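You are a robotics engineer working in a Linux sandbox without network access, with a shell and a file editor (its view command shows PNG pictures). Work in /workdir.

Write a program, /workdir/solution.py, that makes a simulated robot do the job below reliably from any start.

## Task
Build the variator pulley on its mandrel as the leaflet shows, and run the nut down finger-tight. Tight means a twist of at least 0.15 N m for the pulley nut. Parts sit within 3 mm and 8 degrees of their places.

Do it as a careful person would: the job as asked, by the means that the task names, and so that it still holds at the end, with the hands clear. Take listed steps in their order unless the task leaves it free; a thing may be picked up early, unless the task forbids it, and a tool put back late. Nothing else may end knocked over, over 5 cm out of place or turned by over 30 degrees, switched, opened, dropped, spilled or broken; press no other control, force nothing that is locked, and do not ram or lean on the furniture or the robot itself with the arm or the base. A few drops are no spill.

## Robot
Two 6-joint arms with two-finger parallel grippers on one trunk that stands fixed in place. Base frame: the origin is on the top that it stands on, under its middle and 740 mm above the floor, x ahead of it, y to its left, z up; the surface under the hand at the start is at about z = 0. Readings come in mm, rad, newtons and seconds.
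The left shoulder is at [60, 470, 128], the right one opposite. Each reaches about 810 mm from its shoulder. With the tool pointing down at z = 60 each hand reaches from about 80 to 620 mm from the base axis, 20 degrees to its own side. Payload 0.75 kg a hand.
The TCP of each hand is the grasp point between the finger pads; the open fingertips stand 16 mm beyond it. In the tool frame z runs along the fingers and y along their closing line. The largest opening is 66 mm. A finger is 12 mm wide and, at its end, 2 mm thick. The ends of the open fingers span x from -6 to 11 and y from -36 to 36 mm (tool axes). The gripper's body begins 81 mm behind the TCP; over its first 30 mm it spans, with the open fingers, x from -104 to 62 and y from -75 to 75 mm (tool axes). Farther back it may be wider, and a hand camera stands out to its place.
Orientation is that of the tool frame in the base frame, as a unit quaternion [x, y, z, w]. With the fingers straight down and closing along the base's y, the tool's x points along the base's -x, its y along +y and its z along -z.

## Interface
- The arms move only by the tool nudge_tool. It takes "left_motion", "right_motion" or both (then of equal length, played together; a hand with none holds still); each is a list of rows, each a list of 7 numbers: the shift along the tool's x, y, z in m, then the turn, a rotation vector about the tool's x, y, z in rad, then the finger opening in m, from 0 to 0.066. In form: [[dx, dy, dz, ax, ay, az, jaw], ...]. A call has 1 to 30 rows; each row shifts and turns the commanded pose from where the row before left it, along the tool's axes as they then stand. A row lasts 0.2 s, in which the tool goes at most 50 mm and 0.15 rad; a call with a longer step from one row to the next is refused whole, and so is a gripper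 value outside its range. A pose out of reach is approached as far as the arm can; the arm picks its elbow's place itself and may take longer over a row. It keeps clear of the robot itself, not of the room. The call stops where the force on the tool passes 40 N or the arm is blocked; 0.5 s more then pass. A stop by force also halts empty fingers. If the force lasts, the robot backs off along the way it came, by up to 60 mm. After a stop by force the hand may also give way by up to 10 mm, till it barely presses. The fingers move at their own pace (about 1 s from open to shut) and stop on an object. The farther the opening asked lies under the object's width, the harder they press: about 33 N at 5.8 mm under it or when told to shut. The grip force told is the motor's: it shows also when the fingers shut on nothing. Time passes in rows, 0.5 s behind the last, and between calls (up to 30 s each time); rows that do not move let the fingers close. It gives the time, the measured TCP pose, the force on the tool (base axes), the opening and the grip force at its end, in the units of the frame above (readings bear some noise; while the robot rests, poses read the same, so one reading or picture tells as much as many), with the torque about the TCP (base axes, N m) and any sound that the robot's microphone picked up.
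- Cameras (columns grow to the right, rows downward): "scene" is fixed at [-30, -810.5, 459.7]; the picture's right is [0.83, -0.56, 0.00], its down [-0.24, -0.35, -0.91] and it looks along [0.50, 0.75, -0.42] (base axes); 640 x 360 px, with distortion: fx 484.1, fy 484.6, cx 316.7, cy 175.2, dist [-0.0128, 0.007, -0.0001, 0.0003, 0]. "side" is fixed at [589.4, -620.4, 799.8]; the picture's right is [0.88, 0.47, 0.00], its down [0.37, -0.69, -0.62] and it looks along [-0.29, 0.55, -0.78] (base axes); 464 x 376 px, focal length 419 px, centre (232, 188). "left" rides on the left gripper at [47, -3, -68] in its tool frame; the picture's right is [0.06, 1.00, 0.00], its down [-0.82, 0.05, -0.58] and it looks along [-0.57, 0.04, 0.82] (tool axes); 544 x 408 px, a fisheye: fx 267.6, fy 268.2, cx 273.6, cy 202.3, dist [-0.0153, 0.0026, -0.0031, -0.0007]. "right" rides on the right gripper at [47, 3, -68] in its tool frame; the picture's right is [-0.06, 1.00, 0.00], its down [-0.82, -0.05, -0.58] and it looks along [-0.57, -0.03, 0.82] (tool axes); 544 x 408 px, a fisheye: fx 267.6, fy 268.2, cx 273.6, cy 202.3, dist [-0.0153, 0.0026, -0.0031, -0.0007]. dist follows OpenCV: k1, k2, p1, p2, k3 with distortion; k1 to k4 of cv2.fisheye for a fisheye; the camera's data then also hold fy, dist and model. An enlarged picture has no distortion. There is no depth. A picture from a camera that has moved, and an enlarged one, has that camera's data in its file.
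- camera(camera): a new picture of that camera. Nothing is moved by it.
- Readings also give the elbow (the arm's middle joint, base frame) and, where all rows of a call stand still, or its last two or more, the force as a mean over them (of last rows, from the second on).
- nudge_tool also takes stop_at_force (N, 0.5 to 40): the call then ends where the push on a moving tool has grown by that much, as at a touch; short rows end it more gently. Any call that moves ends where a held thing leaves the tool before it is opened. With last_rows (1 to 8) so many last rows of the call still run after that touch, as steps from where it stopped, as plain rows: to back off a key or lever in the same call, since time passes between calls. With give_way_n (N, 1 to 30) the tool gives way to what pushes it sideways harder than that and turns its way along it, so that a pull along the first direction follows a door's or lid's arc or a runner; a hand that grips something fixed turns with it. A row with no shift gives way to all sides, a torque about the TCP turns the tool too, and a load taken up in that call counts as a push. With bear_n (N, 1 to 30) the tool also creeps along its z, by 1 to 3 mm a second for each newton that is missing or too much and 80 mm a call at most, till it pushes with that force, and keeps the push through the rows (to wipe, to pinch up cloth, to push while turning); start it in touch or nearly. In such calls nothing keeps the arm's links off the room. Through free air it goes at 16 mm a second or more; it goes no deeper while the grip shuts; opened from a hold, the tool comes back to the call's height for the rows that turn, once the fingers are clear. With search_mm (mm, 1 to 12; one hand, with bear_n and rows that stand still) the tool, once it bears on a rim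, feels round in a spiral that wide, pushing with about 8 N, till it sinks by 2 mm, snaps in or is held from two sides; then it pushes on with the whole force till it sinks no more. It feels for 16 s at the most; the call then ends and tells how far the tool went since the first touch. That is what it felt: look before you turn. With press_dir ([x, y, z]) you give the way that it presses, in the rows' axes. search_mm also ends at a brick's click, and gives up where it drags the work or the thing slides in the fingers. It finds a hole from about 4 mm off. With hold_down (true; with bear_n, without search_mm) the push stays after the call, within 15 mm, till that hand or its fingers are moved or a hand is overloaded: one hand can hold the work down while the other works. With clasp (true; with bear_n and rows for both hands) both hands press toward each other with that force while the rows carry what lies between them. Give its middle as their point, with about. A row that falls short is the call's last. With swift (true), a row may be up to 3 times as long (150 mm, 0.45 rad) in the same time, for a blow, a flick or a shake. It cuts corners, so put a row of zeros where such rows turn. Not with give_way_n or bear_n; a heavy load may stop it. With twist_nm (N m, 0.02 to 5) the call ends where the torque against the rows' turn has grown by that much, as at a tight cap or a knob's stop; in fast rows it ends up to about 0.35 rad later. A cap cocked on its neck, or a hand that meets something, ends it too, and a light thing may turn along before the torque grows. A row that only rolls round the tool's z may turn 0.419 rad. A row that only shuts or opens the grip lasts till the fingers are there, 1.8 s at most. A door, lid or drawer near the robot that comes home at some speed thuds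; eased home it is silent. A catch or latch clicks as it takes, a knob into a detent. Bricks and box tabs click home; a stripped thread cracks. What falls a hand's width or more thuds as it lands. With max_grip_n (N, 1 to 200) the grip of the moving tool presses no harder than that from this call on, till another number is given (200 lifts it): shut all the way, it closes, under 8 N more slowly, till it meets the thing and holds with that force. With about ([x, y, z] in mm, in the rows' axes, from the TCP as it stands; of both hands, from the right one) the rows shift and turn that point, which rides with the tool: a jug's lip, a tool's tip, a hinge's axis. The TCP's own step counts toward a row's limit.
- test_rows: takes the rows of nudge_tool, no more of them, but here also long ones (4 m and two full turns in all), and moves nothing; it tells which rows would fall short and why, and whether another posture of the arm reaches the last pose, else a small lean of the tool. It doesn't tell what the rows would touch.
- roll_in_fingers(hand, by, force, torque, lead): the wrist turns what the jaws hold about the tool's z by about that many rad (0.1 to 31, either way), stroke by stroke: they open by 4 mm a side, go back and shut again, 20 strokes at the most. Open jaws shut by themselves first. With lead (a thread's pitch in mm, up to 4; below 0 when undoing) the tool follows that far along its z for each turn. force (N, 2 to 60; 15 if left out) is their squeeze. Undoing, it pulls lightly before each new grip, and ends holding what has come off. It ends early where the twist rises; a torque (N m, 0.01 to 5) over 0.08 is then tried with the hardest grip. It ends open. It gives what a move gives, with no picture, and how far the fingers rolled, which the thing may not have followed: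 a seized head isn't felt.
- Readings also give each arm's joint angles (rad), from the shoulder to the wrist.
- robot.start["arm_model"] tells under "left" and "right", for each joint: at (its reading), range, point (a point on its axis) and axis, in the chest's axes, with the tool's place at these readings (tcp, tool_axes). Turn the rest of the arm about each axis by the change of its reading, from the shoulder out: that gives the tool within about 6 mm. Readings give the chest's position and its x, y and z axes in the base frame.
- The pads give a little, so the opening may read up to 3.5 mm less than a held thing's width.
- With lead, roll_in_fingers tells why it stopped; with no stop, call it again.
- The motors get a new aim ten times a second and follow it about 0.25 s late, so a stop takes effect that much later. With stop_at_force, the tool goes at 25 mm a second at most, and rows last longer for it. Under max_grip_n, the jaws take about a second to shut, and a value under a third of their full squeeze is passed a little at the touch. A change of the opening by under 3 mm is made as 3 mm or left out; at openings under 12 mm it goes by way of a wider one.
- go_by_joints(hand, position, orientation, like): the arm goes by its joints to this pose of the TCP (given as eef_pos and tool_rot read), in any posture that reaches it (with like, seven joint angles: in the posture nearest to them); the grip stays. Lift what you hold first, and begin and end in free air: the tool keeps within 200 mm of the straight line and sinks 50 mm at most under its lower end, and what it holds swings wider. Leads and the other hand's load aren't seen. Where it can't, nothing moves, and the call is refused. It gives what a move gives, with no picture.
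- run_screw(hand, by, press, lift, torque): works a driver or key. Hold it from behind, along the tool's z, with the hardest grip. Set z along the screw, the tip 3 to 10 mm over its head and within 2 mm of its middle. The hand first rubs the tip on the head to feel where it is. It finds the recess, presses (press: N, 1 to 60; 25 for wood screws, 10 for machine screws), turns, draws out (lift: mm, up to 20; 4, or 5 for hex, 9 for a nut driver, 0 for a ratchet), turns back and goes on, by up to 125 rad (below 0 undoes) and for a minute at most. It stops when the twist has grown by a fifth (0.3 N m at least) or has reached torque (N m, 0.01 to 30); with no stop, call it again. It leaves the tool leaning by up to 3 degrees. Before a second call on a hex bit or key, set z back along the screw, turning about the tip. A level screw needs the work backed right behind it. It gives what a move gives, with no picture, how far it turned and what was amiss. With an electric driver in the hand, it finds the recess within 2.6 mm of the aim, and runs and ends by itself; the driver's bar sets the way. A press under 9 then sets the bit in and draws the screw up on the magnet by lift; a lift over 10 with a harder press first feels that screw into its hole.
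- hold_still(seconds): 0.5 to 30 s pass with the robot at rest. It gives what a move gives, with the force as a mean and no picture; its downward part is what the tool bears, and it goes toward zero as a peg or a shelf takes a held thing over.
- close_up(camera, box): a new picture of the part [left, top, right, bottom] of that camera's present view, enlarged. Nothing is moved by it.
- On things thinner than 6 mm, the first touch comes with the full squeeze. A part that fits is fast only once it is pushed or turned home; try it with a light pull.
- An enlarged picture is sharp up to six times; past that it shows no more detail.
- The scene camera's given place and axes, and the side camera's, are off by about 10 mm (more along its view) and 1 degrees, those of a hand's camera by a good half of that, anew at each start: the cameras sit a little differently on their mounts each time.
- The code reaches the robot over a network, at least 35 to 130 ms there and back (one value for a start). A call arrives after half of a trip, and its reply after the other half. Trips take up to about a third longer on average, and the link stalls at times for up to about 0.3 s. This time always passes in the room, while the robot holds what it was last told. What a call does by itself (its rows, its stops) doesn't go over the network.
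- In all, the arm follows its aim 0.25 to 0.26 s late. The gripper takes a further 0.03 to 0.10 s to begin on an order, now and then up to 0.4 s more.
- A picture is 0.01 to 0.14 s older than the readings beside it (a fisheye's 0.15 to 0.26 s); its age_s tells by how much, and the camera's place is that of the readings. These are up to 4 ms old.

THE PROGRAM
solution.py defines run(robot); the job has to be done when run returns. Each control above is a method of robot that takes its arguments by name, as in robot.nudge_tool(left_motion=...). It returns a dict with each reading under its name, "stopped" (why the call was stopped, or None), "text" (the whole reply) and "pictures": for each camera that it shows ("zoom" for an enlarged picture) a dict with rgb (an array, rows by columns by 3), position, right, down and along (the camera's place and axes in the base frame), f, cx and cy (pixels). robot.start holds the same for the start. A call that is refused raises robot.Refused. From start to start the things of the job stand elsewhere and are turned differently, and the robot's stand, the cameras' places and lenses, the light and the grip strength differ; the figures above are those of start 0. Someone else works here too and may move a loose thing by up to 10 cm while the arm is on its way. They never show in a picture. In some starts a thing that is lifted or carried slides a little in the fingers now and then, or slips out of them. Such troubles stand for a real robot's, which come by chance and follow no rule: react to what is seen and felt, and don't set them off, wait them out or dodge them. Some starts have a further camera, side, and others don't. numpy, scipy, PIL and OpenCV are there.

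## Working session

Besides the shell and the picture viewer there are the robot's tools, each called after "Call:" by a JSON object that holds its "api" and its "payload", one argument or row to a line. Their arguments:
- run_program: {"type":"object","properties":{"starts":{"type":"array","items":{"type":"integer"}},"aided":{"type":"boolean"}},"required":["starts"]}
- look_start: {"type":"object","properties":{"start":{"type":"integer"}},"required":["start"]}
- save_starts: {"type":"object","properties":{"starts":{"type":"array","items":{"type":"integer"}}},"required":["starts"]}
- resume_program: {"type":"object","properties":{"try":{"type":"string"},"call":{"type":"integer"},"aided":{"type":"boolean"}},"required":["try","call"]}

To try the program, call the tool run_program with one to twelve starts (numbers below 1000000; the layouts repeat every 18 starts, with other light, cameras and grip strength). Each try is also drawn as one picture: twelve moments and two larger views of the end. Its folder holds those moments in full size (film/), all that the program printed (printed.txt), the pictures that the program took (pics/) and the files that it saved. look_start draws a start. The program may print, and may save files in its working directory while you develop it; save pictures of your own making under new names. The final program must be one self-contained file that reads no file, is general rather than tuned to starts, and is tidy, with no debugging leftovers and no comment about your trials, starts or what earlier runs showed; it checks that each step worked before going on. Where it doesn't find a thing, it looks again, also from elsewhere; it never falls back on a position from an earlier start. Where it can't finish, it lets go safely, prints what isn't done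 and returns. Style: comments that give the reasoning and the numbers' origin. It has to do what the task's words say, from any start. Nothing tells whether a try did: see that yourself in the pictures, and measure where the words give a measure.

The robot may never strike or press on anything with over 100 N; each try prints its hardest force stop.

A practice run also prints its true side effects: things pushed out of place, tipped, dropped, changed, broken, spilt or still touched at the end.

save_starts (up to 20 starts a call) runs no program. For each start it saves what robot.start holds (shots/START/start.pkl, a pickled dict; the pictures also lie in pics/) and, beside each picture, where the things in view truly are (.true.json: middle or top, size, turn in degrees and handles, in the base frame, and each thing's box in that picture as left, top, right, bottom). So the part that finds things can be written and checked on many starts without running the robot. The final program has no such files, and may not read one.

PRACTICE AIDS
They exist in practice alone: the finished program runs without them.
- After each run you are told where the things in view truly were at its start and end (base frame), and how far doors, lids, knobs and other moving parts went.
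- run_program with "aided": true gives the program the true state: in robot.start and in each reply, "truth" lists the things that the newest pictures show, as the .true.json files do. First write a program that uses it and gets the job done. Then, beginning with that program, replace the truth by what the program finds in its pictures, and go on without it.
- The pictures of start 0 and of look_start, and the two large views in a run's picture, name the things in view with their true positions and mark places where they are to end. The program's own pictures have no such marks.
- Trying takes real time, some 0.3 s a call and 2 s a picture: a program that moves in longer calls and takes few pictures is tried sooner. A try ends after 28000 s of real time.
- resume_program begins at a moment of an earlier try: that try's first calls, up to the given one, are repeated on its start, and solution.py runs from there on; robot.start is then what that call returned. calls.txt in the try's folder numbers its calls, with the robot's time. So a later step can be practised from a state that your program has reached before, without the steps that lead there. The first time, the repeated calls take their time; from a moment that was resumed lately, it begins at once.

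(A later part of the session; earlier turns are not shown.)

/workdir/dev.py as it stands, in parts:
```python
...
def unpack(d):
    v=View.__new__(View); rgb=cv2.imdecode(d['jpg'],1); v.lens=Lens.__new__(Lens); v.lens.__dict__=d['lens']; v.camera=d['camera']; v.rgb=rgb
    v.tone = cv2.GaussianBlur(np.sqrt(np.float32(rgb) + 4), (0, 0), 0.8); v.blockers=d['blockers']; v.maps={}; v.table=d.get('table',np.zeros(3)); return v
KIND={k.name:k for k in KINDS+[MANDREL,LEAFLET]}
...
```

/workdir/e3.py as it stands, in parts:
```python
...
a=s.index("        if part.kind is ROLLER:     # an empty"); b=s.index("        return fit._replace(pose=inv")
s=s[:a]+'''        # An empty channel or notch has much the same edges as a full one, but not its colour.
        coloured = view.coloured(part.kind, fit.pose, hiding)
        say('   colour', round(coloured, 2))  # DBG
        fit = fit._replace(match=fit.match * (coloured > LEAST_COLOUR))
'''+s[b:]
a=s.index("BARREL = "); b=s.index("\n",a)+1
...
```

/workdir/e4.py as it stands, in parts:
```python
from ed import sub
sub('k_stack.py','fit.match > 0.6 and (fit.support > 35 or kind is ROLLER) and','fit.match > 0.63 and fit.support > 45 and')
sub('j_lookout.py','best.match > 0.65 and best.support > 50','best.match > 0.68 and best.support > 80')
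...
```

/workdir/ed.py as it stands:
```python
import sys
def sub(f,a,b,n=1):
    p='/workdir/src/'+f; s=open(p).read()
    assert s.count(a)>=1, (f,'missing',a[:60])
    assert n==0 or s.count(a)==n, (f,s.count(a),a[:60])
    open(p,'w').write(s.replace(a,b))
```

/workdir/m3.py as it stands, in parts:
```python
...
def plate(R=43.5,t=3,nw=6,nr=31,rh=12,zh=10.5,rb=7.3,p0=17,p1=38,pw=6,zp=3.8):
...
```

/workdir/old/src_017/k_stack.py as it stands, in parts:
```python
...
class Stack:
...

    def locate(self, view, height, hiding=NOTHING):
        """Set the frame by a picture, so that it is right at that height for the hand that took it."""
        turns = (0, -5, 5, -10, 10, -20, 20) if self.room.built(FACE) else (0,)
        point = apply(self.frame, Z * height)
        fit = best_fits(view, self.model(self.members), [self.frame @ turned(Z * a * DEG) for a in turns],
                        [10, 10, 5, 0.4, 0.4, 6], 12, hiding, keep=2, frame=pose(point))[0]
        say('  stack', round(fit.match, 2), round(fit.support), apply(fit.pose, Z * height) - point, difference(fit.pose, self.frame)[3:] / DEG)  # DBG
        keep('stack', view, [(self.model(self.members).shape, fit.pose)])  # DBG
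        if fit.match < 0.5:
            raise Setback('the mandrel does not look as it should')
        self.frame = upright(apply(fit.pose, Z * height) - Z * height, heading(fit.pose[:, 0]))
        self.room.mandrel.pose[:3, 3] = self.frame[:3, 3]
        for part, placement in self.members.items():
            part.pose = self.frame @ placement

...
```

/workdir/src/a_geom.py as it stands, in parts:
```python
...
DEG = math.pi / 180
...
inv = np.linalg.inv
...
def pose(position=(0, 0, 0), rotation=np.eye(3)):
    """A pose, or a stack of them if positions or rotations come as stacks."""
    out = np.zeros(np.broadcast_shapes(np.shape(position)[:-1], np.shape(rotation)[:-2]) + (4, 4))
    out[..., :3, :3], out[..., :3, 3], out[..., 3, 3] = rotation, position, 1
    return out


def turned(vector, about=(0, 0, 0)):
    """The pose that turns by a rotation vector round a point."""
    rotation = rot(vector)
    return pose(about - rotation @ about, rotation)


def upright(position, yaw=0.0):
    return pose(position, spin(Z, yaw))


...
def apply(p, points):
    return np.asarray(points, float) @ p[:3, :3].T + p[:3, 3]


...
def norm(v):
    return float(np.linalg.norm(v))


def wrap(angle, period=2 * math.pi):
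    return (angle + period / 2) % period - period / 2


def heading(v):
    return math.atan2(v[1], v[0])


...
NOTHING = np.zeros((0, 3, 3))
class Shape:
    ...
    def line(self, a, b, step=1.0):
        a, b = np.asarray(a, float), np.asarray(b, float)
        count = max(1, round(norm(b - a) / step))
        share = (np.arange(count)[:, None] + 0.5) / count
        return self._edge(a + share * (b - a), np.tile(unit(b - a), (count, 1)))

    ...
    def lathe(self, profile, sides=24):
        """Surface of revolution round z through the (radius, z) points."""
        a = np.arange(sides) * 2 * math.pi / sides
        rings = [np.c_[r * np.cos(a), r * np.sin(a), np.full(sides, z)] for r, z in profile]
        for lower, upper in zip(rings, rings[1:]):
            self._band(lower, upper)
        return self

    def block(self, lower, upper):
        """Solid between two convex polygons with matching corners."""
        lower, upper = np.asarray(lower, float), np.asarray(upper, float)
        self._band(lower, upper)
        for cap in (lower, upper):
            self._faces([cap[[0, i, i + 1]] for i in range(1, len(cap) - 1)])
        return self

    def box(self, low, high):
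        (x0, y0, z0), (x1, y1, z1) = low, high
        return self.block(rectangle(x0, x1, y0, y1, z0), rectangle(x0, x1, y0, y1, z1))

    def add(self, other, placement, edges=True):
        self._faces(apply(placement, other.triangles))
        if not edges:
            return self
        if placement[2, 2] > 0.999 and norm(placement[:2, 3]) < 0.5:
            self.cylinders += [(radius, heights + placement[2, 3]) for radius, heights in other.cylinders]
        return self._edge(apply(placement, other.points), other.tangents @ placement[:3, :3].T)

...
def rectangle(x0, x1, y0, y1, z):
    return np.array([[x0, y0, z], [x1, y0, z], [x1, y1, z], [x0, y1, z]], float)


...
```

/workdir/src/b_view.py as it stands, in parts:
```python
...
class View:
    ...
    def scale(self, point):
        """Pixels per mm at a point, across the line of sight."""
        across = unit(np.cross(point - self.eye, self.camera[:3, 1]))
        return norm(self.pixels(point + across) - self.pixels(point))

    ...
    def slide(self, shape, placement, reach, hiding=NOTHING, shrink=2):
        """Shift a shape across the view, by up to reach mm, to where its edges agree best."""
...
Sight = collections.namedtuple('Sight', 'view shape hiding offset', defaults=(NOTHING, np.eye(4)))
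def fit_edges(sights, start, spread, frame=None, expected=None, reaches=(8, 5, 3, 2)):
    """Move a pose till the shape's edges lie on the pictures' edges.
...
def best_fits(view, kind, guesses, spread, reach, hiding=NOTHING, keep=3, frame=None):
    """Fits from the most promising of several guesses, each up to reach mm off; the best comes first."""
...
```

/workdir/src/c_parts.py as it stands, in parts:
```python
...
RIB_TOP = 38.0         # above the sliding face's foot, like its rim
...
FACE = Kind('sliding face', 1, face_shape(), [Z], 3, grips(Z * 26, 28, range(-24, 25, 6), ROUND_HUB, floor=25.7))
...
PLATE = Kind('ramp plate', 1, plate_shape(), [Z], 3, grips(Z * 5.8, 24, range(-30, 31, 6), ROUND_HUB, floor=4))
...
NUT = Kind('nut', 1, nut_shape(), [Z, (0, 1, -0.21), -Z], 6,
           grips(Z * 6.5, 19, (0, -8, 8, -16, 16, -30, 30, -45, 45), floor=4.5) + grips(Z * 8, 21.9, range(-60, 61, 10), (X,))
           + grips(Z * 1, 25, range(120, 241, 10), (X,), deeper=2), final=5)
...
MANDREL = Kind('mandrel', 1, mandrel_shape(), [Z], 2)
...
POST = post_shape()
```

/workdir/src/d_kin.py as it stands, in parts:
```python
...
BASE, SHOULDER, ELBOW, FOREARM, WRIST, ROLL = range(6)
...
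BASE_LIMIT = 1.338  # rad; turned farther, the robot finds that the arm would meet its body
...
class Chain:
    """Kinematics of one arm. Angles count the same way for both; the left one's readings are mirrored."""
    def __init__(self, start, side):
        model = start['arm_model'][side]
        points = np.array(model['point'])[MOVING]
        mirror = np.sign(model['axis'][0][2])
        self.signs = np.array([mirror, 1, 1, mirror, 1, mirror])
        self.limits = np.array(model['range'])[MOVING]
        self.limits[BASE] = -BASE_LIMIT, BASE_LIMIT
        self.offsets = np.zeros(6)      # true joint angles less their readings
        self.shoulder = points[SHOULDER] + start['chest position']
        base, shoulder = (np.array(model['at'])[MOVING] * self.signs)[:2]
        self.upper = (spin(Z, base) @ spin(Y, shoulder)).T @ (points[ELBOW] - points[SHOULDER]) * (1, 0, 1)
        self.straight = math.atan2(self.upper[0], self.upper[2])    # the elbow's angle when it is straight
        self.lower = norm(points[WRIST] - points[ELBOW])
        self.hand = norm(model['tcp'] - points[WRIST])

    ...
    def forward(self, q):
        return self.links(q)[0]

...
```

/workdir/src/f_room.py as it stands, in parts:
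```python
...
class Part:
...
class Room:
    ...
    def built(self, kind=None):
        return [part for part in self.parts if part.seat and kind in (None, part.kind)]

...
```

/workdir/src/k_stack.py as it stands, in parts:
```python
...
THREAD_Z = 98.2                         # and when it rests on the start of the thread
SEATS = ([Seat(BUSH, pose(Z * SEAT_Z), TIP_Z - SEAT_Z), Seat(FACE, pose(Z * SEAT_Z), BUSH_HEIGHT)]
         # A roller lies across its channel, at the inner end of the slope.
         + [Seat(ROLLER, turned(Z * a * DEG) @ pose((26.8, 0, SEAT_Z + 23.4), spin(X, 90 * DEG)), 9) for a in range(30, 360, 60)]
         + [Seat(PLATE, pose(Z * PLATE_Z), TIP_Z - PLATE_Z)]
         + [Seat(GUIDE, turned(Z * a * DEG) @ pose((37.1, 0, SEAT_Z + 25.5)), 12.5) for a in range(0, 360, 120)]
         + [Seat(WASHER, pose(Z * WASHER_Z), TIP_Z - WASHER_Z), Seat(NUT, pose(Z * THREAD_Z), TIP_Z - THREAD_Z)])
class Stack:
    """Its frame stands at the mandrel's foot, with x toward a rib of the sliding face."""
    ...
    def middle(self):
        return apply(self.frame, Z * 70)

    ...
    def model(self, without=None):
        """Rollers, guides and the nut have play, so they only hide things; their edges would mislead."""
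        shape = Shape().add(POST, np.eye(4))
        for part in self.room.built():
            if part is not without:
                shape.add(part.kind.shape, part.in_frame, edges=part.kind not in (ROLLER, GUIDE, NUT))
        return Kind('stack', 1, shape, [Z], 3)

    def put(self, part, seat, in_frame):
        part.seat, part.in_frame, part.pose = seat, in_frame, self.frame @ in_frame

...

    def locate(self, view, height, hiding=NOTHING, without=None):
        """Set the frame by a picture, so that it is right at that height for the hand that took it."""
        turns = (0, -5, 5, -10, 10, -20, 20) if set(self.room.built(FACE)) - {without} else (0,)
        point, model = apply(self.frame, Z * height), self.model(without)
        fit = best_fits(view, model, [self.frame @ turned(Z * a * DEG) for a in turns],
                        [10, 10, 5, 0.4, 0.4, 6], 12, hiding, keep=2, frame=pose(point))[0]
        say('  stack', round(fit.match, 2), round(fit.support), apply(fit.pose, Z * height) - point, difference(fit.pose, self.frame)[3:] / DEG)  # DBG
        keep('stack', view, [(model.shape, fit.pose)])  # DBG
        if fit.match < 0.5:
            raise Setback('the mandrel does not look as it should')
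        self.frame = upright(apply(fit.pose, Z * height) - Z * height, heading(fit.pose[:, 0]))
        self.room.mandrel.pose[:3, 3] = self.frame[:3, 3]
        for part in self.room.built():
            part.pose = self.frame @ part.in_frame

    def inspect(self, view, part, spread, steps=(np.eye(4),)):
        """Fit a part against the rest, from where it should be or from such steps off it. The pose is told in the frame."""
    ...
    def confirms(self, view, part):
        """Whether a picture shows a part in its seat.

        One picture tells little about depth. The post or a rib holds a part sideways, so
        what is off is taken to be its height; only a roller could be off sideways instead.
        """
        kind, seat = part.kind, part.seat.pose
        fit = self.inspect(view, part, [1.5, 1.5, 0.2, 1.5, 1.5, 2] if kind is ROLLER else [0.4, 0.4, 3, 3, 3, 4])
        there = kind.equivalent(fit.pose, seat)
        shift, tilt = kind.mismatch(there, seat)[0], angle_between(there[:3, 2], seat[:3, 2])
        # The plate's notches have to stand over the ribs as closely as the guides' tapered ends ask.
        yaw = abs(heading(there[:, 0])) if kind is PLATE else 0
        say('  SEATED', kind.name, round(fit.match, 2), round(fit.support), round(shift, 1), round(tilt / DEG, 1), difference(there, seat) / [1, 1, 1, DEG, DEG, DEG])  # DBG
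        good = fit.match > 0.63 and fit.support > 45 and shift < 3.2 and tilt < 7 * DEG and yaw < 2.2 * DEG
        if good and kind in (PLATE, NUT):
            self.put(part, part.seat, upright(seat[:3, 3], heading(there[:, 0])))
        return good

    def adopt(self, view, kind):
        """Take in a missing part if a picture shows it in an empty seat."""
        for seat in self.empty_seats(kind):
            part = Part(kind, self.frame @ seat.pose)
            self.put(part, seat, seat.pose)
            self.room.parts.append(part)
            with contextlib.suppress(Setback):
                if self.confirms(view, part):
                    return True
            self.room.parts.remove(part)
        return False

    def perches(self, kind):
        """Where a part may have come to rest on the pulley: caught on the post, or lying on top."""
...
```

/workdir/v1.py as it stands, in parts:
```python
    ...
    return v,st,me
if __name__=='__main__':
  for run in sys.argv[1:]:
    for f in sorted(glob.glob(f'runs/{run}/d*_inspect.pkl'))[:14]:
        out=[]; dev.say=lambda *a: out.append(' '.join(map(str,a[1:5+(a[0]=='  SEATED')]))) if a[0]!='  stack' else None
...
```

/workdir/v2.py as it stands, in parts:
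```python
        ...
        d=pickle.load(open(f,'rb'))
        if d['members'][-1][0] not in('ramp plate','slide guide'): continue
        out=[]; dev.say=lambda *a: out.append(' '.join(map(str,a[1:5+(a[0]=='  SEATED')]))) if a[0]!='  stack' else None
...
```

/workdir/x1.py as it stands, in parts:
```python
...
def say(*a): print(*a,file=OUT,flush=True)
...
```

View /workdir/v/m.png

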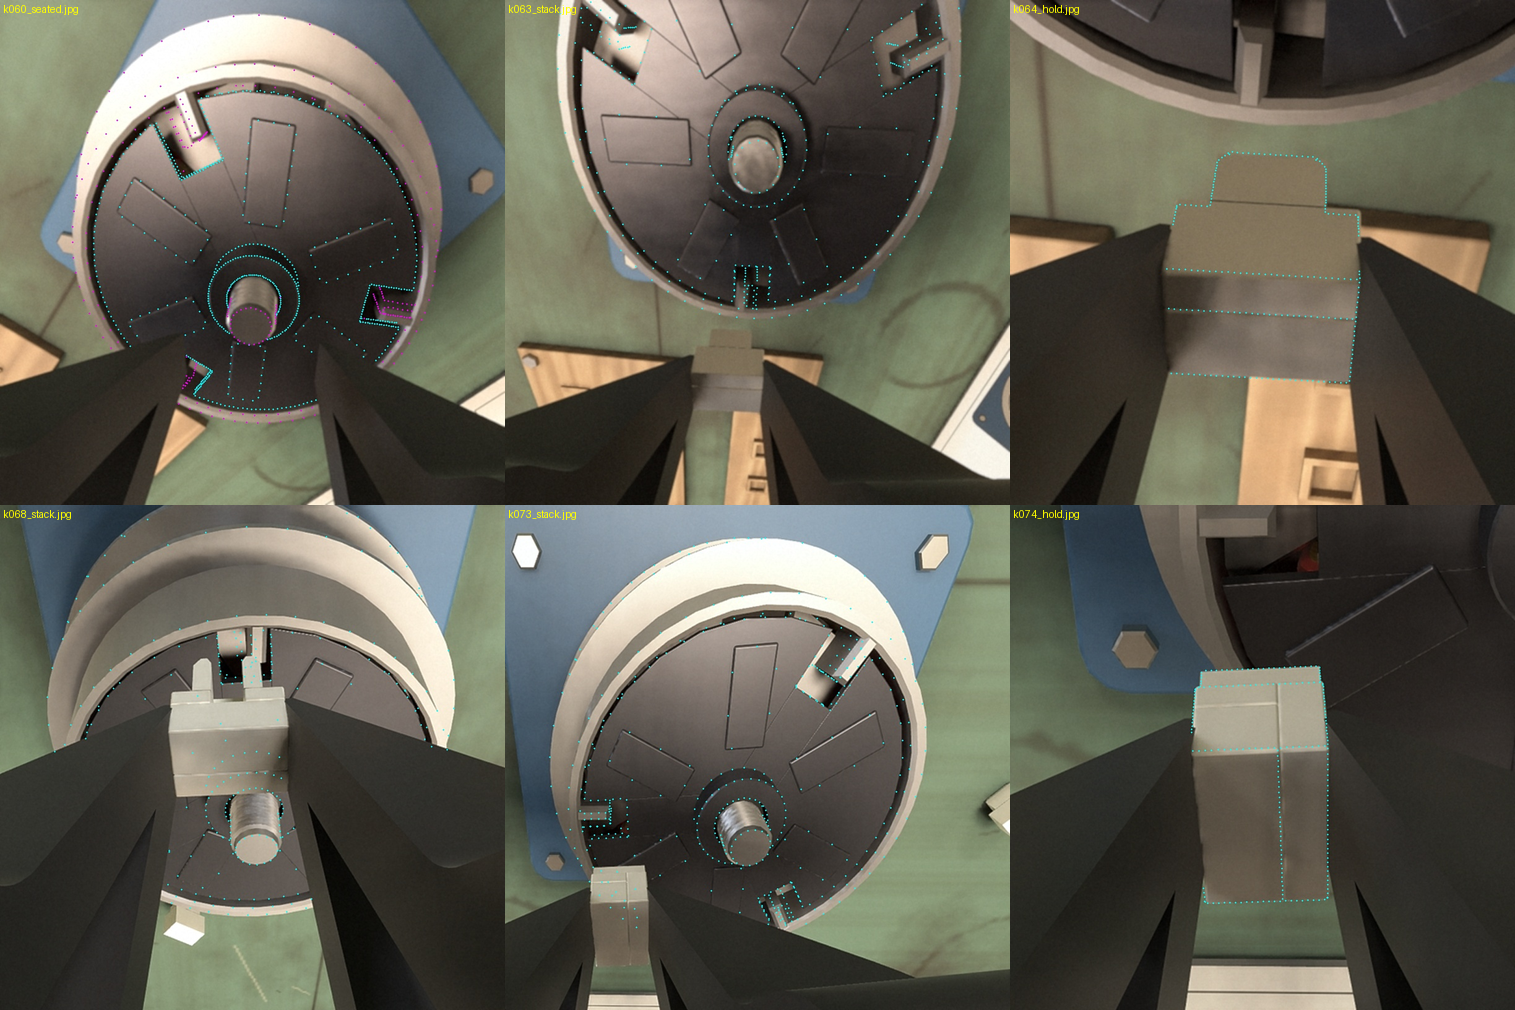

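```bash
cd /workdir; cat > v3.py <<'E'
import sys,dev
from v1 import *
dev.say=lambda *a:None
def load(f):
    d=pickle.load(open(f,'rb')); v=unpack(d)
    room=Room([]); room.mandrel=Part(MANDREL,d['frame'].copy()); st=Stack(room); st.frame=d['frame']; me=None
    for i,(n,T,it) in enumerate(d['members']):
        p=Part(KIND[n],T); room.parts.append(p); st.put(p,SEATS[i],T)
        if it: me=p
    return v,st,me
rib=Shape()
one=Shape().box((36.4, -2, 22.2), (44.6, 2, 36.1)); one.block(rectangle(36.4, 44.6, -2, 2, 36.1), rectangle(36.4, 44.6, -1.07, 1.07, RIB_TOP))
one.line((36.4, -1.07, RIB_TOP), (36.4, 1.07, RIB_TOP), 0.4)
for side in (-1, 1):
    one.line((36.4, side * 2, 36.1), (44.6, side * 2, 36.1), 0.7); one.line((36.4, side * 1.07, RIB_TOP), (44.6, side * 1.07, RIB_TOP), 0.7); one.line((36.4, side * 2, 22.2), (36.4, side * 2, 36.1), 0.7)
for i in range(3): rib.add(one,turned(Z*i*120*DEG))
if __name__=='__main__':
  for run in sorted(glob.glob('runs/02[67]_*')):
    for f in sorted(glob.glob(f'{run}/d*_inspect.pkl'))[:16]:
        d=pickle.load(open(f,'rb'))
        if d['members'][-1][0]!='ramp plate': continue
        v,st,me=load(f); y0=heading(st.frame[:,0])
        fit=st.inspect(v,me,[0.4,0.4,3,3,3,4]); py=heading((st.frame@fit.pose)[:,0])
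        face=st.room.built(FACE)[0]; hid=apply(st.frame@fit.pose,PLATE.shape.triangles); hid=np.concatenate([hid,apply(st.frame,POST.triangles)])
        o=[]
        for sh,h in((FACE.shape,hid),(rib,np.concatenate([hid,apply(face.pose,Shape().lathe([(48, 12.6), (48, RIB_TOP), (44.6, RIB_TOP),(44.6, 18.2)], 36).triangles)]))):
            F=[fit_edges([Sight(v,sh,h)],face.pose@turned(Z*a*DEG),[.3,.3,.3,.1,.1,2],pose(face.middle),reaches=(6,4,3,2)) for a in (0,-2,2,-4,4,-6,6)]
            F.sort(key=lambda f:-f.support); y=lambda f:(heading(f.pose[:,0])-py)/DEG
            r=[g for g in F if abs(y(g)-y(F[0]))>1]
            o.append('%5.1f (%.2f %3.0f | %s)'%(y(F[0]),F[0].match,F[0].support,'%4.1f %3.0f'%(y(r[0]),r[0].support) if r else '-'))
        print(run[5:],'before %5.1f'%((y0-py)/DEG),*o,flush=True)
E
OMP_NUM_THREADS=1 python v3.py
```

```text
026_start17 before -119.4 -119.5 (0.69 143 | -115.9 119) -119.5 (0.68  55 | -117.9  28)
026_start28 before -120.3 -120.5 (0.75 153 | -115.3 123) -120.5 (0.81  59 | -123.5  35)
026_start30 before -120.3  -0.2 (0.72 168 |  5.5 131)  -0.2 (0.73  77 |  5.2  42)
026_start37 before -239.3 -119.3 (0.77 189 | -116.0 140) -119.3 (0.77  80 | -121.0  40)
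026_start39 before -119.2   0.7 (0.74 169 | -5.3 128)   0.7 (0.73  66 |  4.6  38)
026_start45 before -119.9   0.2 (0.77 175 |  5.4 142)   0.2 (0.79  63 |  5.1  37)
027_start54 before -239.8 -119.8 (0.76 191 | -125.6 133) -119.8 (0.78  91 | -117.9  60)
027_start56 before -119.8   0.2 (0.72 155 |  6.1 139)   0.2 (0.66  48 | -1.4  44)
027_start58 before  -0.1  -0.1 (0.77 196 | -6.0 159)  -0.1 (0.78  82 | -1.2  64)
027_start59 before -126.1  -4.1 (0.74 161 |  4.8 122)  -4.1 (0.78  63 |  5.5  29)
027_start60 before -120.4  -0.4 (0.75 151 | -6.5 134)  -0.4 (0.75  50 | -2.0  34)
027_start62 before -239.9   0.1 (0.77 199 |  6.4 150)   0.1 (0.75  93 |  6.2  52)
027_start63 before -119.9   0.2 (0.73 175 | -3.0 134)   0.2 (0.72  75 |  2.4  52)
027_start65 before -119.7   0.3 (0.74 172 |  3.5 153)   0.2 (0.75  58 | -3.6  49)
027_start66 before -119.9   0.3 (0.72 154 |  3.0 119)  -0.3 (0.74  55 |  1.5  51)
027_start67 before  -3.4  -3.3 (0.77 190 | -6.3 139)  -3.3 (0.81  84 | -0.6  48)
```

```bash
cd /workdir; grep -v "creep\|sink\|wiggle" runs/027_start67/out.txt | sed -n '/choose ramp/,/SEATED ramp/p' | cut -c1-150; cat > v4.py <<'E'
from v3 import *
for run in sorted(glob.glob('runs/027_*')):
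    for f in sorted(glob.glob(f'{run}/d*_inspect.pkl')):
        d=pickle.load(open(f,'rb'))
        if d['members'][-1][0] not in('slide guide','washer'): continue
        v,st,me=load(f); model=st.model(); point=apply(st.frame,Z*me.middle[2]); y0=heading(st.frame[:,0])
        G=[st.frame@turned(Z*a*DEG) for a in (0,-5,5,-10,10,-20,20)]
        shrink = int(np.clip(round(model.radius * v.scale(apply(G[0], model.middle)) / 35), 2, 6))
        S=[v.slide(model.shape,g,12,NOTHING,shrink)[0] for g in G]
        F=[best_fits(v,model,[g],[10,10,5,.4,.4,6],12,keep=1,frame=pose(point))[0] for g in G]
        best=max(F,key=lambda f:f.support); two=max([F[i] for i in np.argsort(S)[::-1][:2]],key=lambda f:f.support)
        y=lambda f:wrap(heading(f.pose[:,0])-y0)/DEG
        if abs(y(best)-y(two))>1 or abs(y(best))>5: print(f[5:],np.round(S,3),' '.join('%.0f:%.0f'%(y(f),f.support) for f in F),flush=True)
E
OMP_NUM_THREADS=1 python v4.py
```

```text
choose ramp plate 1.8 left 79 skew [0. 0. 0.] [317.6  273.24   4.4 ] 554.2
  hover 0.8 296 [ 0.12  0.78  0.68  0.19  0.08 -0.04]
    [k051]
  colour 1.0
  grip 22.9 28.0 [ 0.27 -0.01 -0.67]
   firm 0.78 247  moved 0.78 247
  hold 0.78 247 [-0.22  0.02 -0.08 -0.1   0.04 -0.31] 22.9
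    [k052]
deliver left True [286.07 -60.04  77.84] lean 18
  stack 0.79 170 [-0.35 -0.25 -0.25] [-0.    0.27 -0.05]
    [k053]
   firm 0.79 255  moved 0.79 256
  hold 0.79 255 [ 0.09  0.03 -0.02  0.07 -0.03 -0.07] 22.9
    [k054]
  stack 0.72 134 [ 0.21 -0.12 -0.17] [0.04 0.05 3.19]
    [k055]
    [k056]
   colour 1.0
  SEATED ramp plate 0.79 265 0.2 0.3 [ 0.19  0.12 -0.13  0.11 -0.27  0.16]
027_start63/d043_inspect.pkl [0.72 0.75 0.74 0.73 0.74 0.72 0.77] -6:89 -8:86 3:85 -8:87 24:123 -21:87 24:123
027_start63/d044_inspect.pkl [0.71 0.7  0.73 0.67 0.76 0.68 0.78] -2:72 -3:74 7:78 -16:73 15:107 -18:76 15:107
027_start65/d037_inspect.pkl [0.78 0.77 0.77 0.76 0.74 0.71 0.72] 1:99 1:102 1:100 -1:106 1:100 -22:67 28:71
027_start67/d037_inspect.pkl [0.67 0.66 0.68 0.64 0.69 0.59 0.78] 0:58 -11:63 7:64 -11:63 19:113 -24:47 19:113
```

```bash
cd /workdir; grep -v "creep\|firm" runs/027_start63/out.txt | sed -n '/350\|choose slide guide/,/choose washer/p' | tail -42 | cut -c1-150;  grep -v "creep\|firm" runs/027_start67/out.txt | sed -n '/deliver left True .286/,/SEATED ramp/p' | cut -c1-150
```

```text
  hold 0.83 76 [ 0.51 -0.14 -0.42  0.52  0.94  0.31] 15.4
    [k075]
SETBACK something is in the way
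deliver left False [250. 250.   0.] lean 39
  hold 0.82 74 [ 0.03 -0.1  -0.07  0.22 -0.01  0.16] 15.4
    [k076]
   sink -0.7 [ 0.84 -1.03  0.75] [1.4, 2.1, 8.2]
   sink -4.5 [ 2.26 -2.72  0.52] [-1.9, 4.0, 16.2]
choose slide guide 0.2 left 54 skew [0. 0. 0.] [250. 250.  10.] 814.2
  hover 0.85 129 [ 1.28 -1.5   0.62  0.6  -0.16  0.26]
    [k077]
  colour 1.0
   sink 0.0 [ 0.14 -0.53  0.26] [0.7, -1.0, 4.3]
  grip 15.0 33.2 [ 0.49 -0.45 -0.19]
  hold 0.73 87 [-0.28 -0.14  0.71  0.84  1.34 -0.07] 15.0
    [k078]
deliver left True [356.05  60.64  70.35] lean 2
  stack 0.71 73 [ 0.34  0.12 -0.57] [ 0.15  0.08 -1.19]
    [k079]
  hold 0.78 99 [ 0.22  0.08  0.1  -0.35  0.87  0.01] 15.0
    [k080]
   sink 9.8 [-0.16  0.57 11.24] [0.6, -1.8, 3.9]
   sink 4.8 [0.24 0.04 6.32] [0.9, -2.0, 3.6]
   sink -0.2 [ 0.38 -0.07  1.24] [0.7, -1.4, 3.5]
   sink -3.0 [ 0.54 -0.02 -0.75] [0.7, -1.2, 6.7]
   sink -4.5 [ 0.27 -0.21 -1.54] [1.7, -3.0, 9.7]
  stack 0.66 62 [-0.03  0.35  0.16] [  0.23  -0.04 -23.54]
    [k081]
    [k082]
   colour 0.15
  SEATED slide guide 0.0 -7 1.8 10.4 [-1.2  -1.56 -1.63 -8.63  5.79  1.39]
  stack 0.67 90 [-0.4  -0.47  0.08] [ 0.44 -0.05  8.71]
    [k083]
    [k084]
   colour 0.72
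  SEATED slide guide 0.46 12 0.5 5.5 [-0.09 -1.33 -0.03 -5.35 -1.07 -1.42]
  stack 0.77 113 [ 0.42  0.7  -0.59] [ 0.18 -0.03 15.06]
    [k085]
    [k086]
   colour 1.0
  SEATED slide guide 0.82 122 1.8 1.8 [ 0.74  0.44  1.66  1.66 -0.66 -0.53]
choose washer 5.8 right 2 skew [0. 0. 0.] [ 413.03 -180.49   12.18] 866.1
deliver left True [286.07 -60.04  77.84] lean 18
  stack 0.79 170 [-0.35 -0.25 -0.25] [-0.    0.27 -0.05]
    [k053]
  hold 0.79 255 [ 0.09  0.03 -0.02  0.07 -0.03 -0.07] 22.9
    [k054]
   sink 18.8 [ 0.45  0.46 21.15] [0.6, -2.0, 3.2]
   sink 13.8 [ 0.57 -0.05 16.61] [1.3, -1.5, 3.1]
   sink 8.8 [ 0.78 -0.64 11.01] [1.7, -2.1, 3.7]
   sink 3.8 [ 0.64 -0.68  6.78] [0.3, -0.7, 4.3]
   sink -1.2 [ 0.27 -0.91  5.67] [1.2, -2.1, 12.5]
   wiggle [ 0.12 -0.81  2.6 ] [7.3, -16.9, 0.0]
   sink -2.4 [ 0.23 -0.45  0.44] [5.5, -13.6, 0.1]
   sink -3.9 [ 0.19 -0.51 -0.46] [1.3, -1.9, 8.9]
  stack 0.72 134 [ 0.21 -0.12 -0.17] [0.04 0.05 3.19]
    [k055]
    [k056]
   colour 1.0
  SEATED ramp plate 0.79 265 0.2 0.3 [ 0.19  0.12 -0.13  0.11 -0.27  0.16]
```

```bash
cd /workdir; grep -B12 -A3 "SETBACK" runs/027_start63/out.txt | cut -c1-150; cat > a2.py <<'E'
from dev import *
import sys
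L=pickle.load(open(f'runs/{sys.argv[1]}/arm.pkl','rb')); st=pickle.load(open('shots/0/start.pkl','rb')); R=pickle.load(open(f'runs/{sys.argv[1]}/room.pkl','rb'))
C={s:Chain(st,s) for s in('left','right')}; p=np.array(eval(sys.argv[2]))
for i,(side,before,ab,aims,path,ang,done,learn,rest,F,load,edge,trim) in enumerate(L):
    off=R['offsets'][side=='right']; T=C[side].forward(ang+off); W=C[side].forward(path[-1]+off)
    if norm((T[:3,3]-p)[:2])<25 and T[2,3]<p[2] and load: print(i,side,load,len(path),T[:3,3],'err',(T-W)[:3,3],'F',F,'z',T[:3,2],'q',ang)
E
OMP_NUM_THREADS=1 python a2.py 027_start63 "(250,120,90)" | tail -12
```

```text
   sink 0.0 [0.11 0.64 0.37] [-1.3, 0.7, 3.5]
  grip 15.4 33.3 [0.01 0.48 0.12]
   firm 0.78 74  moved 0.78 73
  hold 0.78 74 [-0.64  0.29 -0.07 -0.46  0.23 -0.59] 15.4
    [k074]
deliver left False [250. 120.   0.] lean 40
   firm 0.83 76  moved 0.77 71
  hold 0.83 76 [ 0.51 -0.14 -0.42  0.52  0.94  0.31] 15.4
    [k075]
   creep 23.6 4.16
   creep 7.8 8.47
   creep 1.9 6.74
SETBACK something is in the way
deliver left False [250. 250.   0.] lean 39
   firm 0.82 74  moved 0.81 74
  hold 0.82 74 [ 0.03 -0.1  -0.07  0.22 -0.01  0.16] 15.4
81 left sliding face 3 [249.7  141.11  71.81] err [-1.14  1.23 -1.48] F [1.8, -1.0, -9.4] z [-0.02 -0.09 -1.  ] q [-1.05  0.16  1.93 -0.04  0.95  0.78]
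355 left slide guide 13 [243.34 128.72  75.34] err [-0.46 -1.69  6.54] F [4.2, -7.9, -2.0] z [ 0.33 -0.56 -0.76] q [-1.13 -0.06  2.39  0.4   0.07  2.75]
356 left slide guide 1 [239.97 130.96  51.82] err [-3.83  0.54  1.18] F [-1.5, -2.3, 3.3] z [ 0.31 -0.55 -0.78] q [-1.13 -0.    2.41  0.4   0.01  2.75]
357 left slide guide 2 [235.6  130.51  35.98] err [-8.47  0.27 -3.02] F [-0.8, -0.9, 3.3] z [ 0.29 -0.54 -0.79] q [-1.13  0.04  2.42  0.48 -0.02  2.67]
358 left slide guide 1 [237.99 133.17  30.05] err [-6.07  2.93 -1.04] F [-4.3, 5.1, 9.1] z [ 0.29 -0.52 -0.8 ] q [-1.13  0.06  2.41  0.52 -0.01  2.63]
359 left slide guide 1 [237.96 132.85  30.13] err [-6.11  2.61  1.94] F [-5.4, 0.1, 16.7] z [ 0.29 -0.52 -0.8 ] q [-1.13  0.06  2.41  0.54 -0.01  2.62]
360 left slide guide 5 [236.93 137.12  73.83] err [-0.98  4.36 -6.  ] F [1.7, -1.8, -7.5] z [ 0.29 -0.51 -0.81] q [-1.13 -0.08  2.37  0.15  0.19  3.01]
```

```bash
cd /workdir; cat > e.py <<'E'
from ed import sub
sub('d_kin.py','''        self.limits[BASE] = -BASE_LIMIT, BASE_LIMIT
''','''        self.limits[BASE] = -BASE_LIMIT, BASE_LIMIT
        self.limits[WRIST, 0] = 0       # a straight wrist can't follow sideways steps
''')
sub('k_stack.py','''    def locate(self, view, height, hiding=NOTHING, without=None):
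        """Set the frame by a picture, so that it is right at that height for the hand that took it."""
        turns = (0, -5, 5, -10, 10, -20, 20) if set(self.room.built(FACE)) - {without} else (0,)
        point, model = apply(self.frame, Z * height), self.model(without)
        fit = best_fits(view, model, [self.frame @ turned(Z * a * DEG) for a in turns],
                        [10, 10, 5, 0.4, 0.4, 6], 12, hiding, keep=2, frame=pose(point))[0]
''','''    def locate(self, view, height, hiding=NOTHING):
        """Set the frame by a picture, so that it is right at that height for the hand that took it."""
        turns = (0, -5, 5, -10, 10, -20, 20) if self.room.built(FACE) else (0,)
        point, model = apply(self.frame, Z * height), self.model()
        fit = best_fits(view, model, [self.frame @ turned(Z * a * DEG) for a in turns],
                        [10, 10, 5, 0.4, 0.4, 6], 12, hiding, keep=len(turns), frame=pose(point))[0]
''')
sub('k_stack.py','''        # The plate's notches have to stand over the ribs as closely as the guides' tapered ends ask.
        yaw = abs(heading(there[:, 0])) if kind is PLATE else 0
''','')
sub('k_stack.py','''tilt < 7 * DEG and yaw < 2.2 * DEG
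        if good and kind in (PLATE, NUT):
            self.put(part, part.seat, upright(seat[:3, 3], heading(there[:, 0])))
        return good
''','''tilt < 7 * DEG
        if good and kind in (PLATE, NUT):
            self.put(part, part.seat, upright(seat[:3, 3], heading(there[:, 0])))
        if good and kind is PLATE:
            self.check_ribs(view, part)
        return good

    def check_ribs(self, view, plate):
        """The plate counts as loose, to be put on anew, unless its notches stand over the ribs."""
        face, hiding = self.room.built(FACE)[0], np.concatenate([plate.triangles, apply(self.frame, POST.triangles)])
        fit = max((fit_edges([Sight(view, FACE.shape, hiding)], face.pose @ turned(Z * a * DEG), [0.3, 0.3, 0.3, 0.1, 0.1, 2],
                             pose(face.middle), reaches=(6, 4, 3, 2)) for a in range(-8, 9, 2)), key=lambda fit: fit.support)
        self.frame = self.frame @ turned(Z * heading((inv(face.pose) @ fit.pose)[:, 0]))
        plate.in_frame = inv(self.frame) @ plate.pose
        say('  RIBS', round(fit.match, 2), round(heading(plate.in_frame[:, 0]) / DEG, 1))  # DBG
        if abs(heading(plate.in_frame[:, 0])) > MOST_OFFSET:
            plate.seat = None
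''')
sub('k_stack.py','''SEATS = ([''','''MOST_OFFSET = 2 * DEG                   # between notch and rib: 1.3 mm, which a guide's tapered ends can make up
SEATS = ([''')
E
python e.py; python - <<'E'
import pickle,numpy as np
st=pickle.load(open('/workdir/shots/0/start.pkl','rb')); print(np.array(st['arm_model']['left']['range']))
E
cat > v5.py <<'E'
from v3 import *
dev.say=lambda *a: print(*a,end=' ') if a[0] in('  RIBS',) else None
for run in sorted(glob.glob('runs/027_*')):
    for f in sorted(glob.glob(f'{run}/d*_inspect.pkl'))[:16]:
        d=pickle.load(open(f,'rb'))
        if d['members'][-1][0]!='ramp plate': continue
        v,st,me=load(f); me.seat=SEATS[8]; ok=st.confirms(v,me); print(run,ok,me.seat is not None)
E
OMP_NUM_THREADS=1 python v5.py
```

```text
[[-3.05433  3.05433]
 [-1.81514  1.22173]
 [ 0.       0.     ]
 [ 0.03491  3.10669]
 [-3.05433  3.05433]
 [-1.8326   2.19911]
 [-3.05433  3.05433]]
  RIBS 0.76 -0.2 runs/027_start54 True True
  RIBS 0.72 -0.2 runs/027_start56 True True
  RIBS 0.77 0.1 runs/027_start58 True True
  RIBS 0.74 4.1 runs/027_start59 True False
  RIBS 0.75 0.4 runs/027_start60 True True
  RIBS 0.76 -0.1 runs/027_start62 True True
  RIBS 0.73 -0.2 runs/027_start63 True True
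  RIBS 0.74 -0.3 runs/027_start65 True True
  RIBS 0.72 -0.3 runs/027_start66 True True
  RIBS 0.77 3.3 runs/027_start67 True False
```

```bash
cd /workdir; grep -l "left the tool" runs/0[12]*/out.txt; grep -h SETBACK runs/02[0-7]*/out.txt | sed 's/[0-9]\+/N/g' | cut -c1-110 | sort | uniq -c | sort -rn; grep -il "thud" runs/*/calls.txt runs/*/printed.txt | head; head -c 600 runs/027_start65/calls.txt
```

```text
runs/018_start1/out.txt
runs/018_start2/out.txt
runs/018_start4/out.txt
runs/018_start5/out.txt
runs/018_start6/out.txt
runs/023_start12/out.txt
runs/027_start65/out.txt
     25 SETBACK no grip on it is within reach
     23 SETBACK it is not as it was
     10 SETBACK the fingers met something
     10 SETBACK it stuck N mm above its seat
      6 SETBACK the right hand was stopped: stopped in row N (right hand): the force on the tool passed its limit at N
      3 SETBACK the fingers missed it
      2 SETBACK the left hand was stopped: stopped in row N (left hand): the held thing left the tool; the commanded p
      1 SETBACK the left hand fell short
      1 SETBACK something is in the way
1 0.8 s go_by_joints
2 1.6 s go_by_joints
3 5.7 s nudge_tool
4 7.4 s nudge_tool
5 7.5 s close_up
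6 9.2 s nudge_tool
7 9.2 s close_up
8 12.2 s nudge_tool
9 13.9 s nudge_tool
10 14.0 s close_up
11 16.4 s nudge_tool
12 16.5 s close_up
13 20.1 s nudge_tool
14 20.1 s camera
15 22.1 s nudge_tool
16 22.2 s camera
17 24.5 s nudge_tool
18 24.6 s camera
19 26.7 s nudge_tool
20 26.8 s camera
21 30.3 s nudge_tool
22 33.2 s nudge_tool
23 33.2 s camera
24 35.3 s nudge_tool
25 35.4 s camera
26 37.7 s nudge_tool
27 37.8 s camera
28 39.9 s nudge_tool
29 40.0 s camera
30 49.3 s nudge_tool
31 49.4 s close_up
32 
```

```bash
cd /workdir; for r in 018_start1 018_start2 018_start4 018_start5 018_start6 023_start12; do echo == $r; grep -v "creep\|\[k\|firm" runs/$r/out.txt | grep -B5 -A3 "left the tool" | cut -c1-200 | head -24; done
```

```text
== 018_start1
  at [ 0.02  0.42 -0.44] 1191.7
  stroke 87 stopped in row 12 (right hand): the torque grew by the amount asked; the commanded pose is now the measured one [ -1.86 -10.19   1.7 ] 12.4 20.7 [1.9, 1.3, 2.0] [0.04, 0.0, 0.16]
  stack 0.73 79 [-0.09 -0.06 -0.87] [-0.5  -0.63 -1.67]
  NUT 0.8 0.01 [0.44 0.17 0.17] [-0.19 -0.29 -8.63]
  at [ 0.3  -0.86 -0.77] 1215.5
  stroke 124 stopped in row 27 (right hand): the held thing left the tool; the commanded pose is now the measured one [ -7.21 -12.5    0.1 ] 0.0 17.1 [3.1, 4.9, 5.3] [0.13, -0.24, -0.04]
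  stack 0.71 71 [0.33 0.17 0.3 ] [-0.56 -0.53 -0.62]
  NUT 0.82 0.0 [ 0.36  0.24 -0.08] [-0.23  0.05  3.19]
  at [-0.81  1.01  0.64] 1241.5
  stroke 49 stopped in row 23 (right hand): the held thing left the tool; the commanded pose is now the measured one [  7.96 -12.31   0.67] 0.0 20.0 [4.0, 3.0, 3.9] [0.1, -0.22, -0.04]
  stack 0.72 73 [-0.17 -0.06  0.47] [-0.33 -0.32  0.14]
  NUT 0.82 -0.08 [ 0.17  0.12 -0.44] [  0.24  -0.26 -11.93]
  at [-0.17 -2.43 -2.92] 1258.1
  stroke 113 stopped in row 21 (right hand): the held thing left the tool; the commanded pose is now the measured one [ -7.82 -15.03  -4.72] 0.0 16.5 [3.5, 3.5, 4.2] [-0.03, -0.09, 0.01]
  stack 0.72 75 [0.29 0.05 0.22] [-0.35 -0.57 -1.43]
  NUT 0.8 -0.44 [0.43 0.25 0.01] [-0.12 -0.35 -6.79]
  at [ 0.77 -2.63  0.06] 1284.0
  stroke 50 stopped in row 24 (right hand): the held thing left the tool; the commanded pose is now the measured one [  7.46 -12.62  -0.37] 0.0 19.1 [3.6, 3.0, 3.7] [-0.03, -0.1, -0.02]
  stack 0.73 75 [-0.28 -0.04 -0.42] [-0.35 -0.21  0.92]
  NUT 0.83 0.0 [ 0.18  0.13 -0.44] [  0.23  -0.28 -11.61]
  at [ 0.32 -0.51 -0.45] 1302.6
  stroke 50 stopped in row 24 (right hand): the held thing left the tool; the commanded pose is now the measured one [  7.71 -12.89  -0.  ] 0.0 19.5 [4.7, 5.1, 4.2] [-0.05, -0.07, -0.01]
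  stack 0.74 80 [-0.03 -0.13 -0.31] [-0.34 -0.19 -0.18]
  NUT 0.83 -0.44 [ 0.16  0.14 -0.46] [  0.32  -0.24 -10.16]
== 018_start2
  at [-0.17  0.34 -2.22] 1006.9
  stroke 240 None [-1.17 -0.56 -2.94] 18.0 28.6 [-2.1, 1.3, -0.7] [-0.17, -0.09, 0.11]
  stack 0.67 62 [ 0.15  0.01 -0.16] [-0.39  0.2   0.09]
  NUT 0.8 0.16 [ 0.13 -0.31  0.29] [0.89 1.12 0.07]
  at [-0.12  0.32 -1.37] 1049.0
  stroke 66 stopped in row 30 (left hand): the held thing left the tool; the commanded pose is now the measured one [-15.29  -3.48  -1.08] 0.0 22.5 [-1.3, 1.8, 2.4] [-0.19, -0.11, 0.0]
  stack 0.67 59 [-0.63  0.35 -0.69] [-0.2   0.05 -0.91]
  NUT 0.78 0.06 [ 0.03 -0.27 -0.53] [ -0.44  -0.1  -23.58]
  at [ 0.37  0.91 -0.08] 1067.4
  stroke 113 stopped in row 21 (left hand): the held thing left the tool; the commanded pose is now the measured one [-8.39 11.3   1.44] 0.0 23.2 [-1.1, 2.4, 3.8] [-0.24, -0.11, 0.01]
  stack 0.64 55 [ 0.53  0.13 -0.96] [-0.3   0.61 -2.24]
  NUT 0.77 -0.53 [-0.06 -0.25  0.01] [-0.47  0.51 -8.26]
  at [-0.61  1.22 -2.96] 1094.4
  stroke 111 stopped in row 21 (left hand): the held thing left the tool; the commanded pose is now the measured one [-10.26  12.88  -3.53] 0.0 22.8 [0.8, -0.1, 0.4] [-0.23, -0.13, -0.01]
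  stack 0.64 53 [ 0.13 -0.01 -0.09] [-0.29  0.68 -0.  ]
  NUT 0.75 0.0 [ 0.16 -0.35 -0.11] [ -0.24   0.72 -10.33]
  at [-0.48  0.19  1.05] 1119.2
  stroke 133 stopped in row 30 (left hand): the force on the tool passed its limit at 40 N (the readings are from after the stop); the commanded pose is now the measured one [-6.63 12.38  1.02] 0.0 25
  stack 0.65 54 [-0.11  0.02 -0.1 ] [-0.18  0.83 -1.91]
  NUT 0.79 -0.11 [ 0.11 -0.36  0.05] [ 0.49  1.1  12.24]
  at [ 0.34  0.97 -3.  ] 1149.7
  stroke 115 stopped in row 22 (left hand): the held thing left the tool; the commanded pose is now the measured one [-8.85 13.71 -1.45] 0.0 22.7 [-1.6, 0.5, 0.6] [-0.27, -0.14, 0.02]
  stack 0.63 53 [0.23 0.05 0.4 ] [-0.25  0.75  0.37]
  NUT 0.75 0.0 [-0.03 -0.35 -0.06] [-0.55  0.89 -7.27]
== 018_start4
  at [-0.92  0.1   0.06] 936.3
  stroke 239 None [-0.32 -0.16 -0.74] 18.1 29.0 [0.9, 3.1, 6.1] [-0.08, 0.17, 0.11]
  stack 0.68 66 [-0.02 -0.08  0.12] [0.29 0.66 0.36]
  NUT 0.83 0.0 [ 0.03 -0.31 -0.24] [ 0.14  0.29 -0.63]
  at [ 0.3  -0.45 -0.2 ] 977.1
  stroke 62 stopped in row 29 (right hand): the held thing left the tool; the commanded pose is now the measured one [10.66 -7.38  1.44] 0.0 22.3 [0.3, -0.7, -0.5] [0.04, 0.03, -0.04]
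  stack 0.71 71 [-0.24 -0.07 -1.14] [-0.02  0.43 -2.72]
  NUT 0.8 -0.24 [ 0.12 -0.21  0.09] [  1.23  -0.45 -22.02]
  at [-0.7  -1.05  0.12] 995.5
== 018_start5
  at [-0.78  0.2  -0.97] 1020.0
  stroke 76 stopped in row 7 (left hand): the torque grew by the amount asked; the commanded pose is now the measured one [-9.72 -1.39 -0.68] 17.0 33.1 [2.9, -5.0, 3.5] [0.04, 0.04, -0.22]
  stack 0.66 56 [-0.01 -0.21  0.81] [-0.61  1.26 -2.7 ]
  NUT 0.81 -0.06 [ 0.21 -0.21 -0.61] [0.26 0.36 1.55]
  at [-1.27  0.28 -1.93] 1042.8
  stroke 109 stopped in row 19 (left hand): the held thing left the tool; the commanded pose is now the measured one [-9.27 11.86 -0.62] 0.0 25.9 [-4.4, 9.0, -2.4] [-0.19, -0.04, -0.05]
  stack 0.59 40 [-0.11  0.1  -0.16] [-0.51  1.37  0.62]
  NUT 0.77 -0.61 [ 0.3  -0.27 -0.43] [  0.01   0.63 -12.21]
  at [-0.67  0.79  0.45] 1067.0
  stroke 38 stopped in row 18 (left hand): the held thing left the tool; the commanded pose is now the measured one [-13.48  -6.73  -0.3 ] 0.0 25.5 [-5.2, 8.7, -3.0] [-0.22, -0.05, -0.02]
  stack 0.66 54 [-0.01 -0.12  0.49] [-0.33  1.11 -2.04]
  NUT 0.77 -0.43 [ 0.11 -0.2  -0.72] [ -0.19  -0.18 -23.07]
  at [-0.33  0.2  -0.37] 1083.3
  stroke 40 stopped in row 19 (left hand): the held thing left the tool; the commanded pose is now the measured one [-15.34  -1.86  -0.32] 0.0 25.7 [-5.6, 9.4, -2.5] [-0.25, -0.05, 0.0]
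  stack 0.63 46 [-0.03 -0.16 -0.18] [-0.35  1.13  0.96]
  NUT 0.77 -0.72 [ 0.16 -0.34 -0.52] [ -0.27  -0.27 -22.21]
  at [1.47 0.47 0.47] 1100.3
  stroke 38 stopped in row 18 (left hand): the held thing left the tool; the commanded pose is now the measured one [-15.28  -1.47  -0.83] 0.0 25.7 [-5.2, 9.0, -2.5] [-0.24, -0.12, -0.04]
  stack 0.63 46 [ 0.07  0.02 -0.19] [-0.29  1.04 -0.51]
  NUT 0.78 -0.52 [ 0.12 -0.18 -0.66] [ -0.06  -0.09 -22.56]
  at [-1.42  0.83 -2.11] 1117.7
== 018_start6
  at [ 0.17  0.79 -2.14] 1177.0
  stroke 88 stopped in row 12 (left hand): the torque grew by the amount asked; the commanded pose is now the measured one [-9.67  0.78 -1.06] 17.1 32.7 [-0.2, -0.4, -0.2] [-0.35, 0.04, 0.04]
  stack 0.66 59 [-0.62  0.82  0.57] [ 0.51  1.   -1.2 ]
  NUT 0.82 -0.25 [-0.02 -0.2  -0.42] [ 0.11 -0.62 -1.26]
  at [-0.14 -0.16 -0.22] 1200.0
  stroke 34 stopped in row 17 (left hand): the held thing left the tool; the commanded pose is now the measured one [-13.76  -5.63  -0.76] 0.0 25.9 [0.3, -0.3, -0.8] [-0.07, 0.05, 0.0]
  stack 0.65 55 [-0.15 -0.2  -0.19] [ 0.56  0.83 -1.13]
  NUT 0.79 -0.42 [ 0.01 -0.38 -0.12] [ -0.21  -0.93 -26.14]
  at [ 1.12 -0.33  0.09] 1217.2
  stroke 113 stopped in row 21 (left hand): the held thing left the tool; the commanded pose is now the measured one [-6.1 13.3 -0.3] 0.0 25.9 [-1.8, 4.2, -0.1] [-0.21, -0.04, 0.0]
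  stack 0.61 47 [0.6  0.33 0.1 ] [ 0.31  1.12 20.62]
  NUT 0.79 -0.12 [ 0.06 -0.13 -0.62] [ 0.19  0.18 28.94]
  at [-0.01  0.2   0.63] 1244.1
  stroke 110 stopped in row 20 (left hand): the held thing left the tool; the commanded pose is now the measured one [-6.11 13.2   0.38] 0.0 26.2 [-0.9, 1.7, 1.9] [-0.19, -0.04, 0.01]
  stack 0.65 57 [-0.19 -0.03 -0.11] [  0.06   1.06 -22.57]
  NUT 0.8 -0.62 [ 0.01 -0.12 -0.41] [-0.05  0.28 11.17]
  at [ 0.63 -0.23  2.16] 1271.6
  stroke 114 stopped in row 21 (left hand): the held thing left the tool; the commanded pose is now the measured one [-5.46 13.64 -0.47] 0.0 26.4 [0.1, 1.1, 2.9] [-0.17, -0.01, 0.01]
  stack 0.66 61 [ 0.17  0.09 -0.13] [ 0.28  0.98 -0.44]
  NUT 0.8 -0.41 [ 0.05 -0.15 -0.37] [ 0.03  0.38 -7.17]
  at [ 1.25 -0.06  1.6 ] 1297.6
  stroke 39 stopped in row 19 (left hand): the held thing left the tool; the commanded pose is now the measured one [-14.91   0.97   1.07] 0.0 26.2 [0.1, 0.7, 2.9] [-0.16, -0.01, 0.03]
  stack 0.69 65 [-0.55 -0.36  0.27] [ 0.48  0.48 -0.08]
  NUT 0.79 -0.37 [-0.04 -0.16 -0.39] [ -0.27  -0.63 -22.75]
== 023_start12
choose steel bush 3.6 left 12 [ 45.66 325.75  16.47] 246.4
  hover 0.85 131 [-0.4  -0.07  0.48  0.29  0.12 -0.  ]
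   sink 1.2 [0.08 0.09 1.27] [1.9, -2.5, 4.0]
   sink -0.3 [-0.16  0.75  0.14] [0.8, -1.5, 4.4]
  grip 18.6 32.7 [-0.17  0.71 -0.53]
SETBACK the left hand was stopped: stopped in row 4 (left hand): the held thing left the tool; the commanded pose is now the measured one
search steel bush [ 51.78 319.52  66.14]
examine [ 38. 328.   0.] 24 [('steel bush', 0.81, 174), ('steel bush', 0.38, -9), ('steel bush', 0.27, -52)]
choose steel bush 6.6 left 12 [ 43.8  323.18  16.71] 271.5
```

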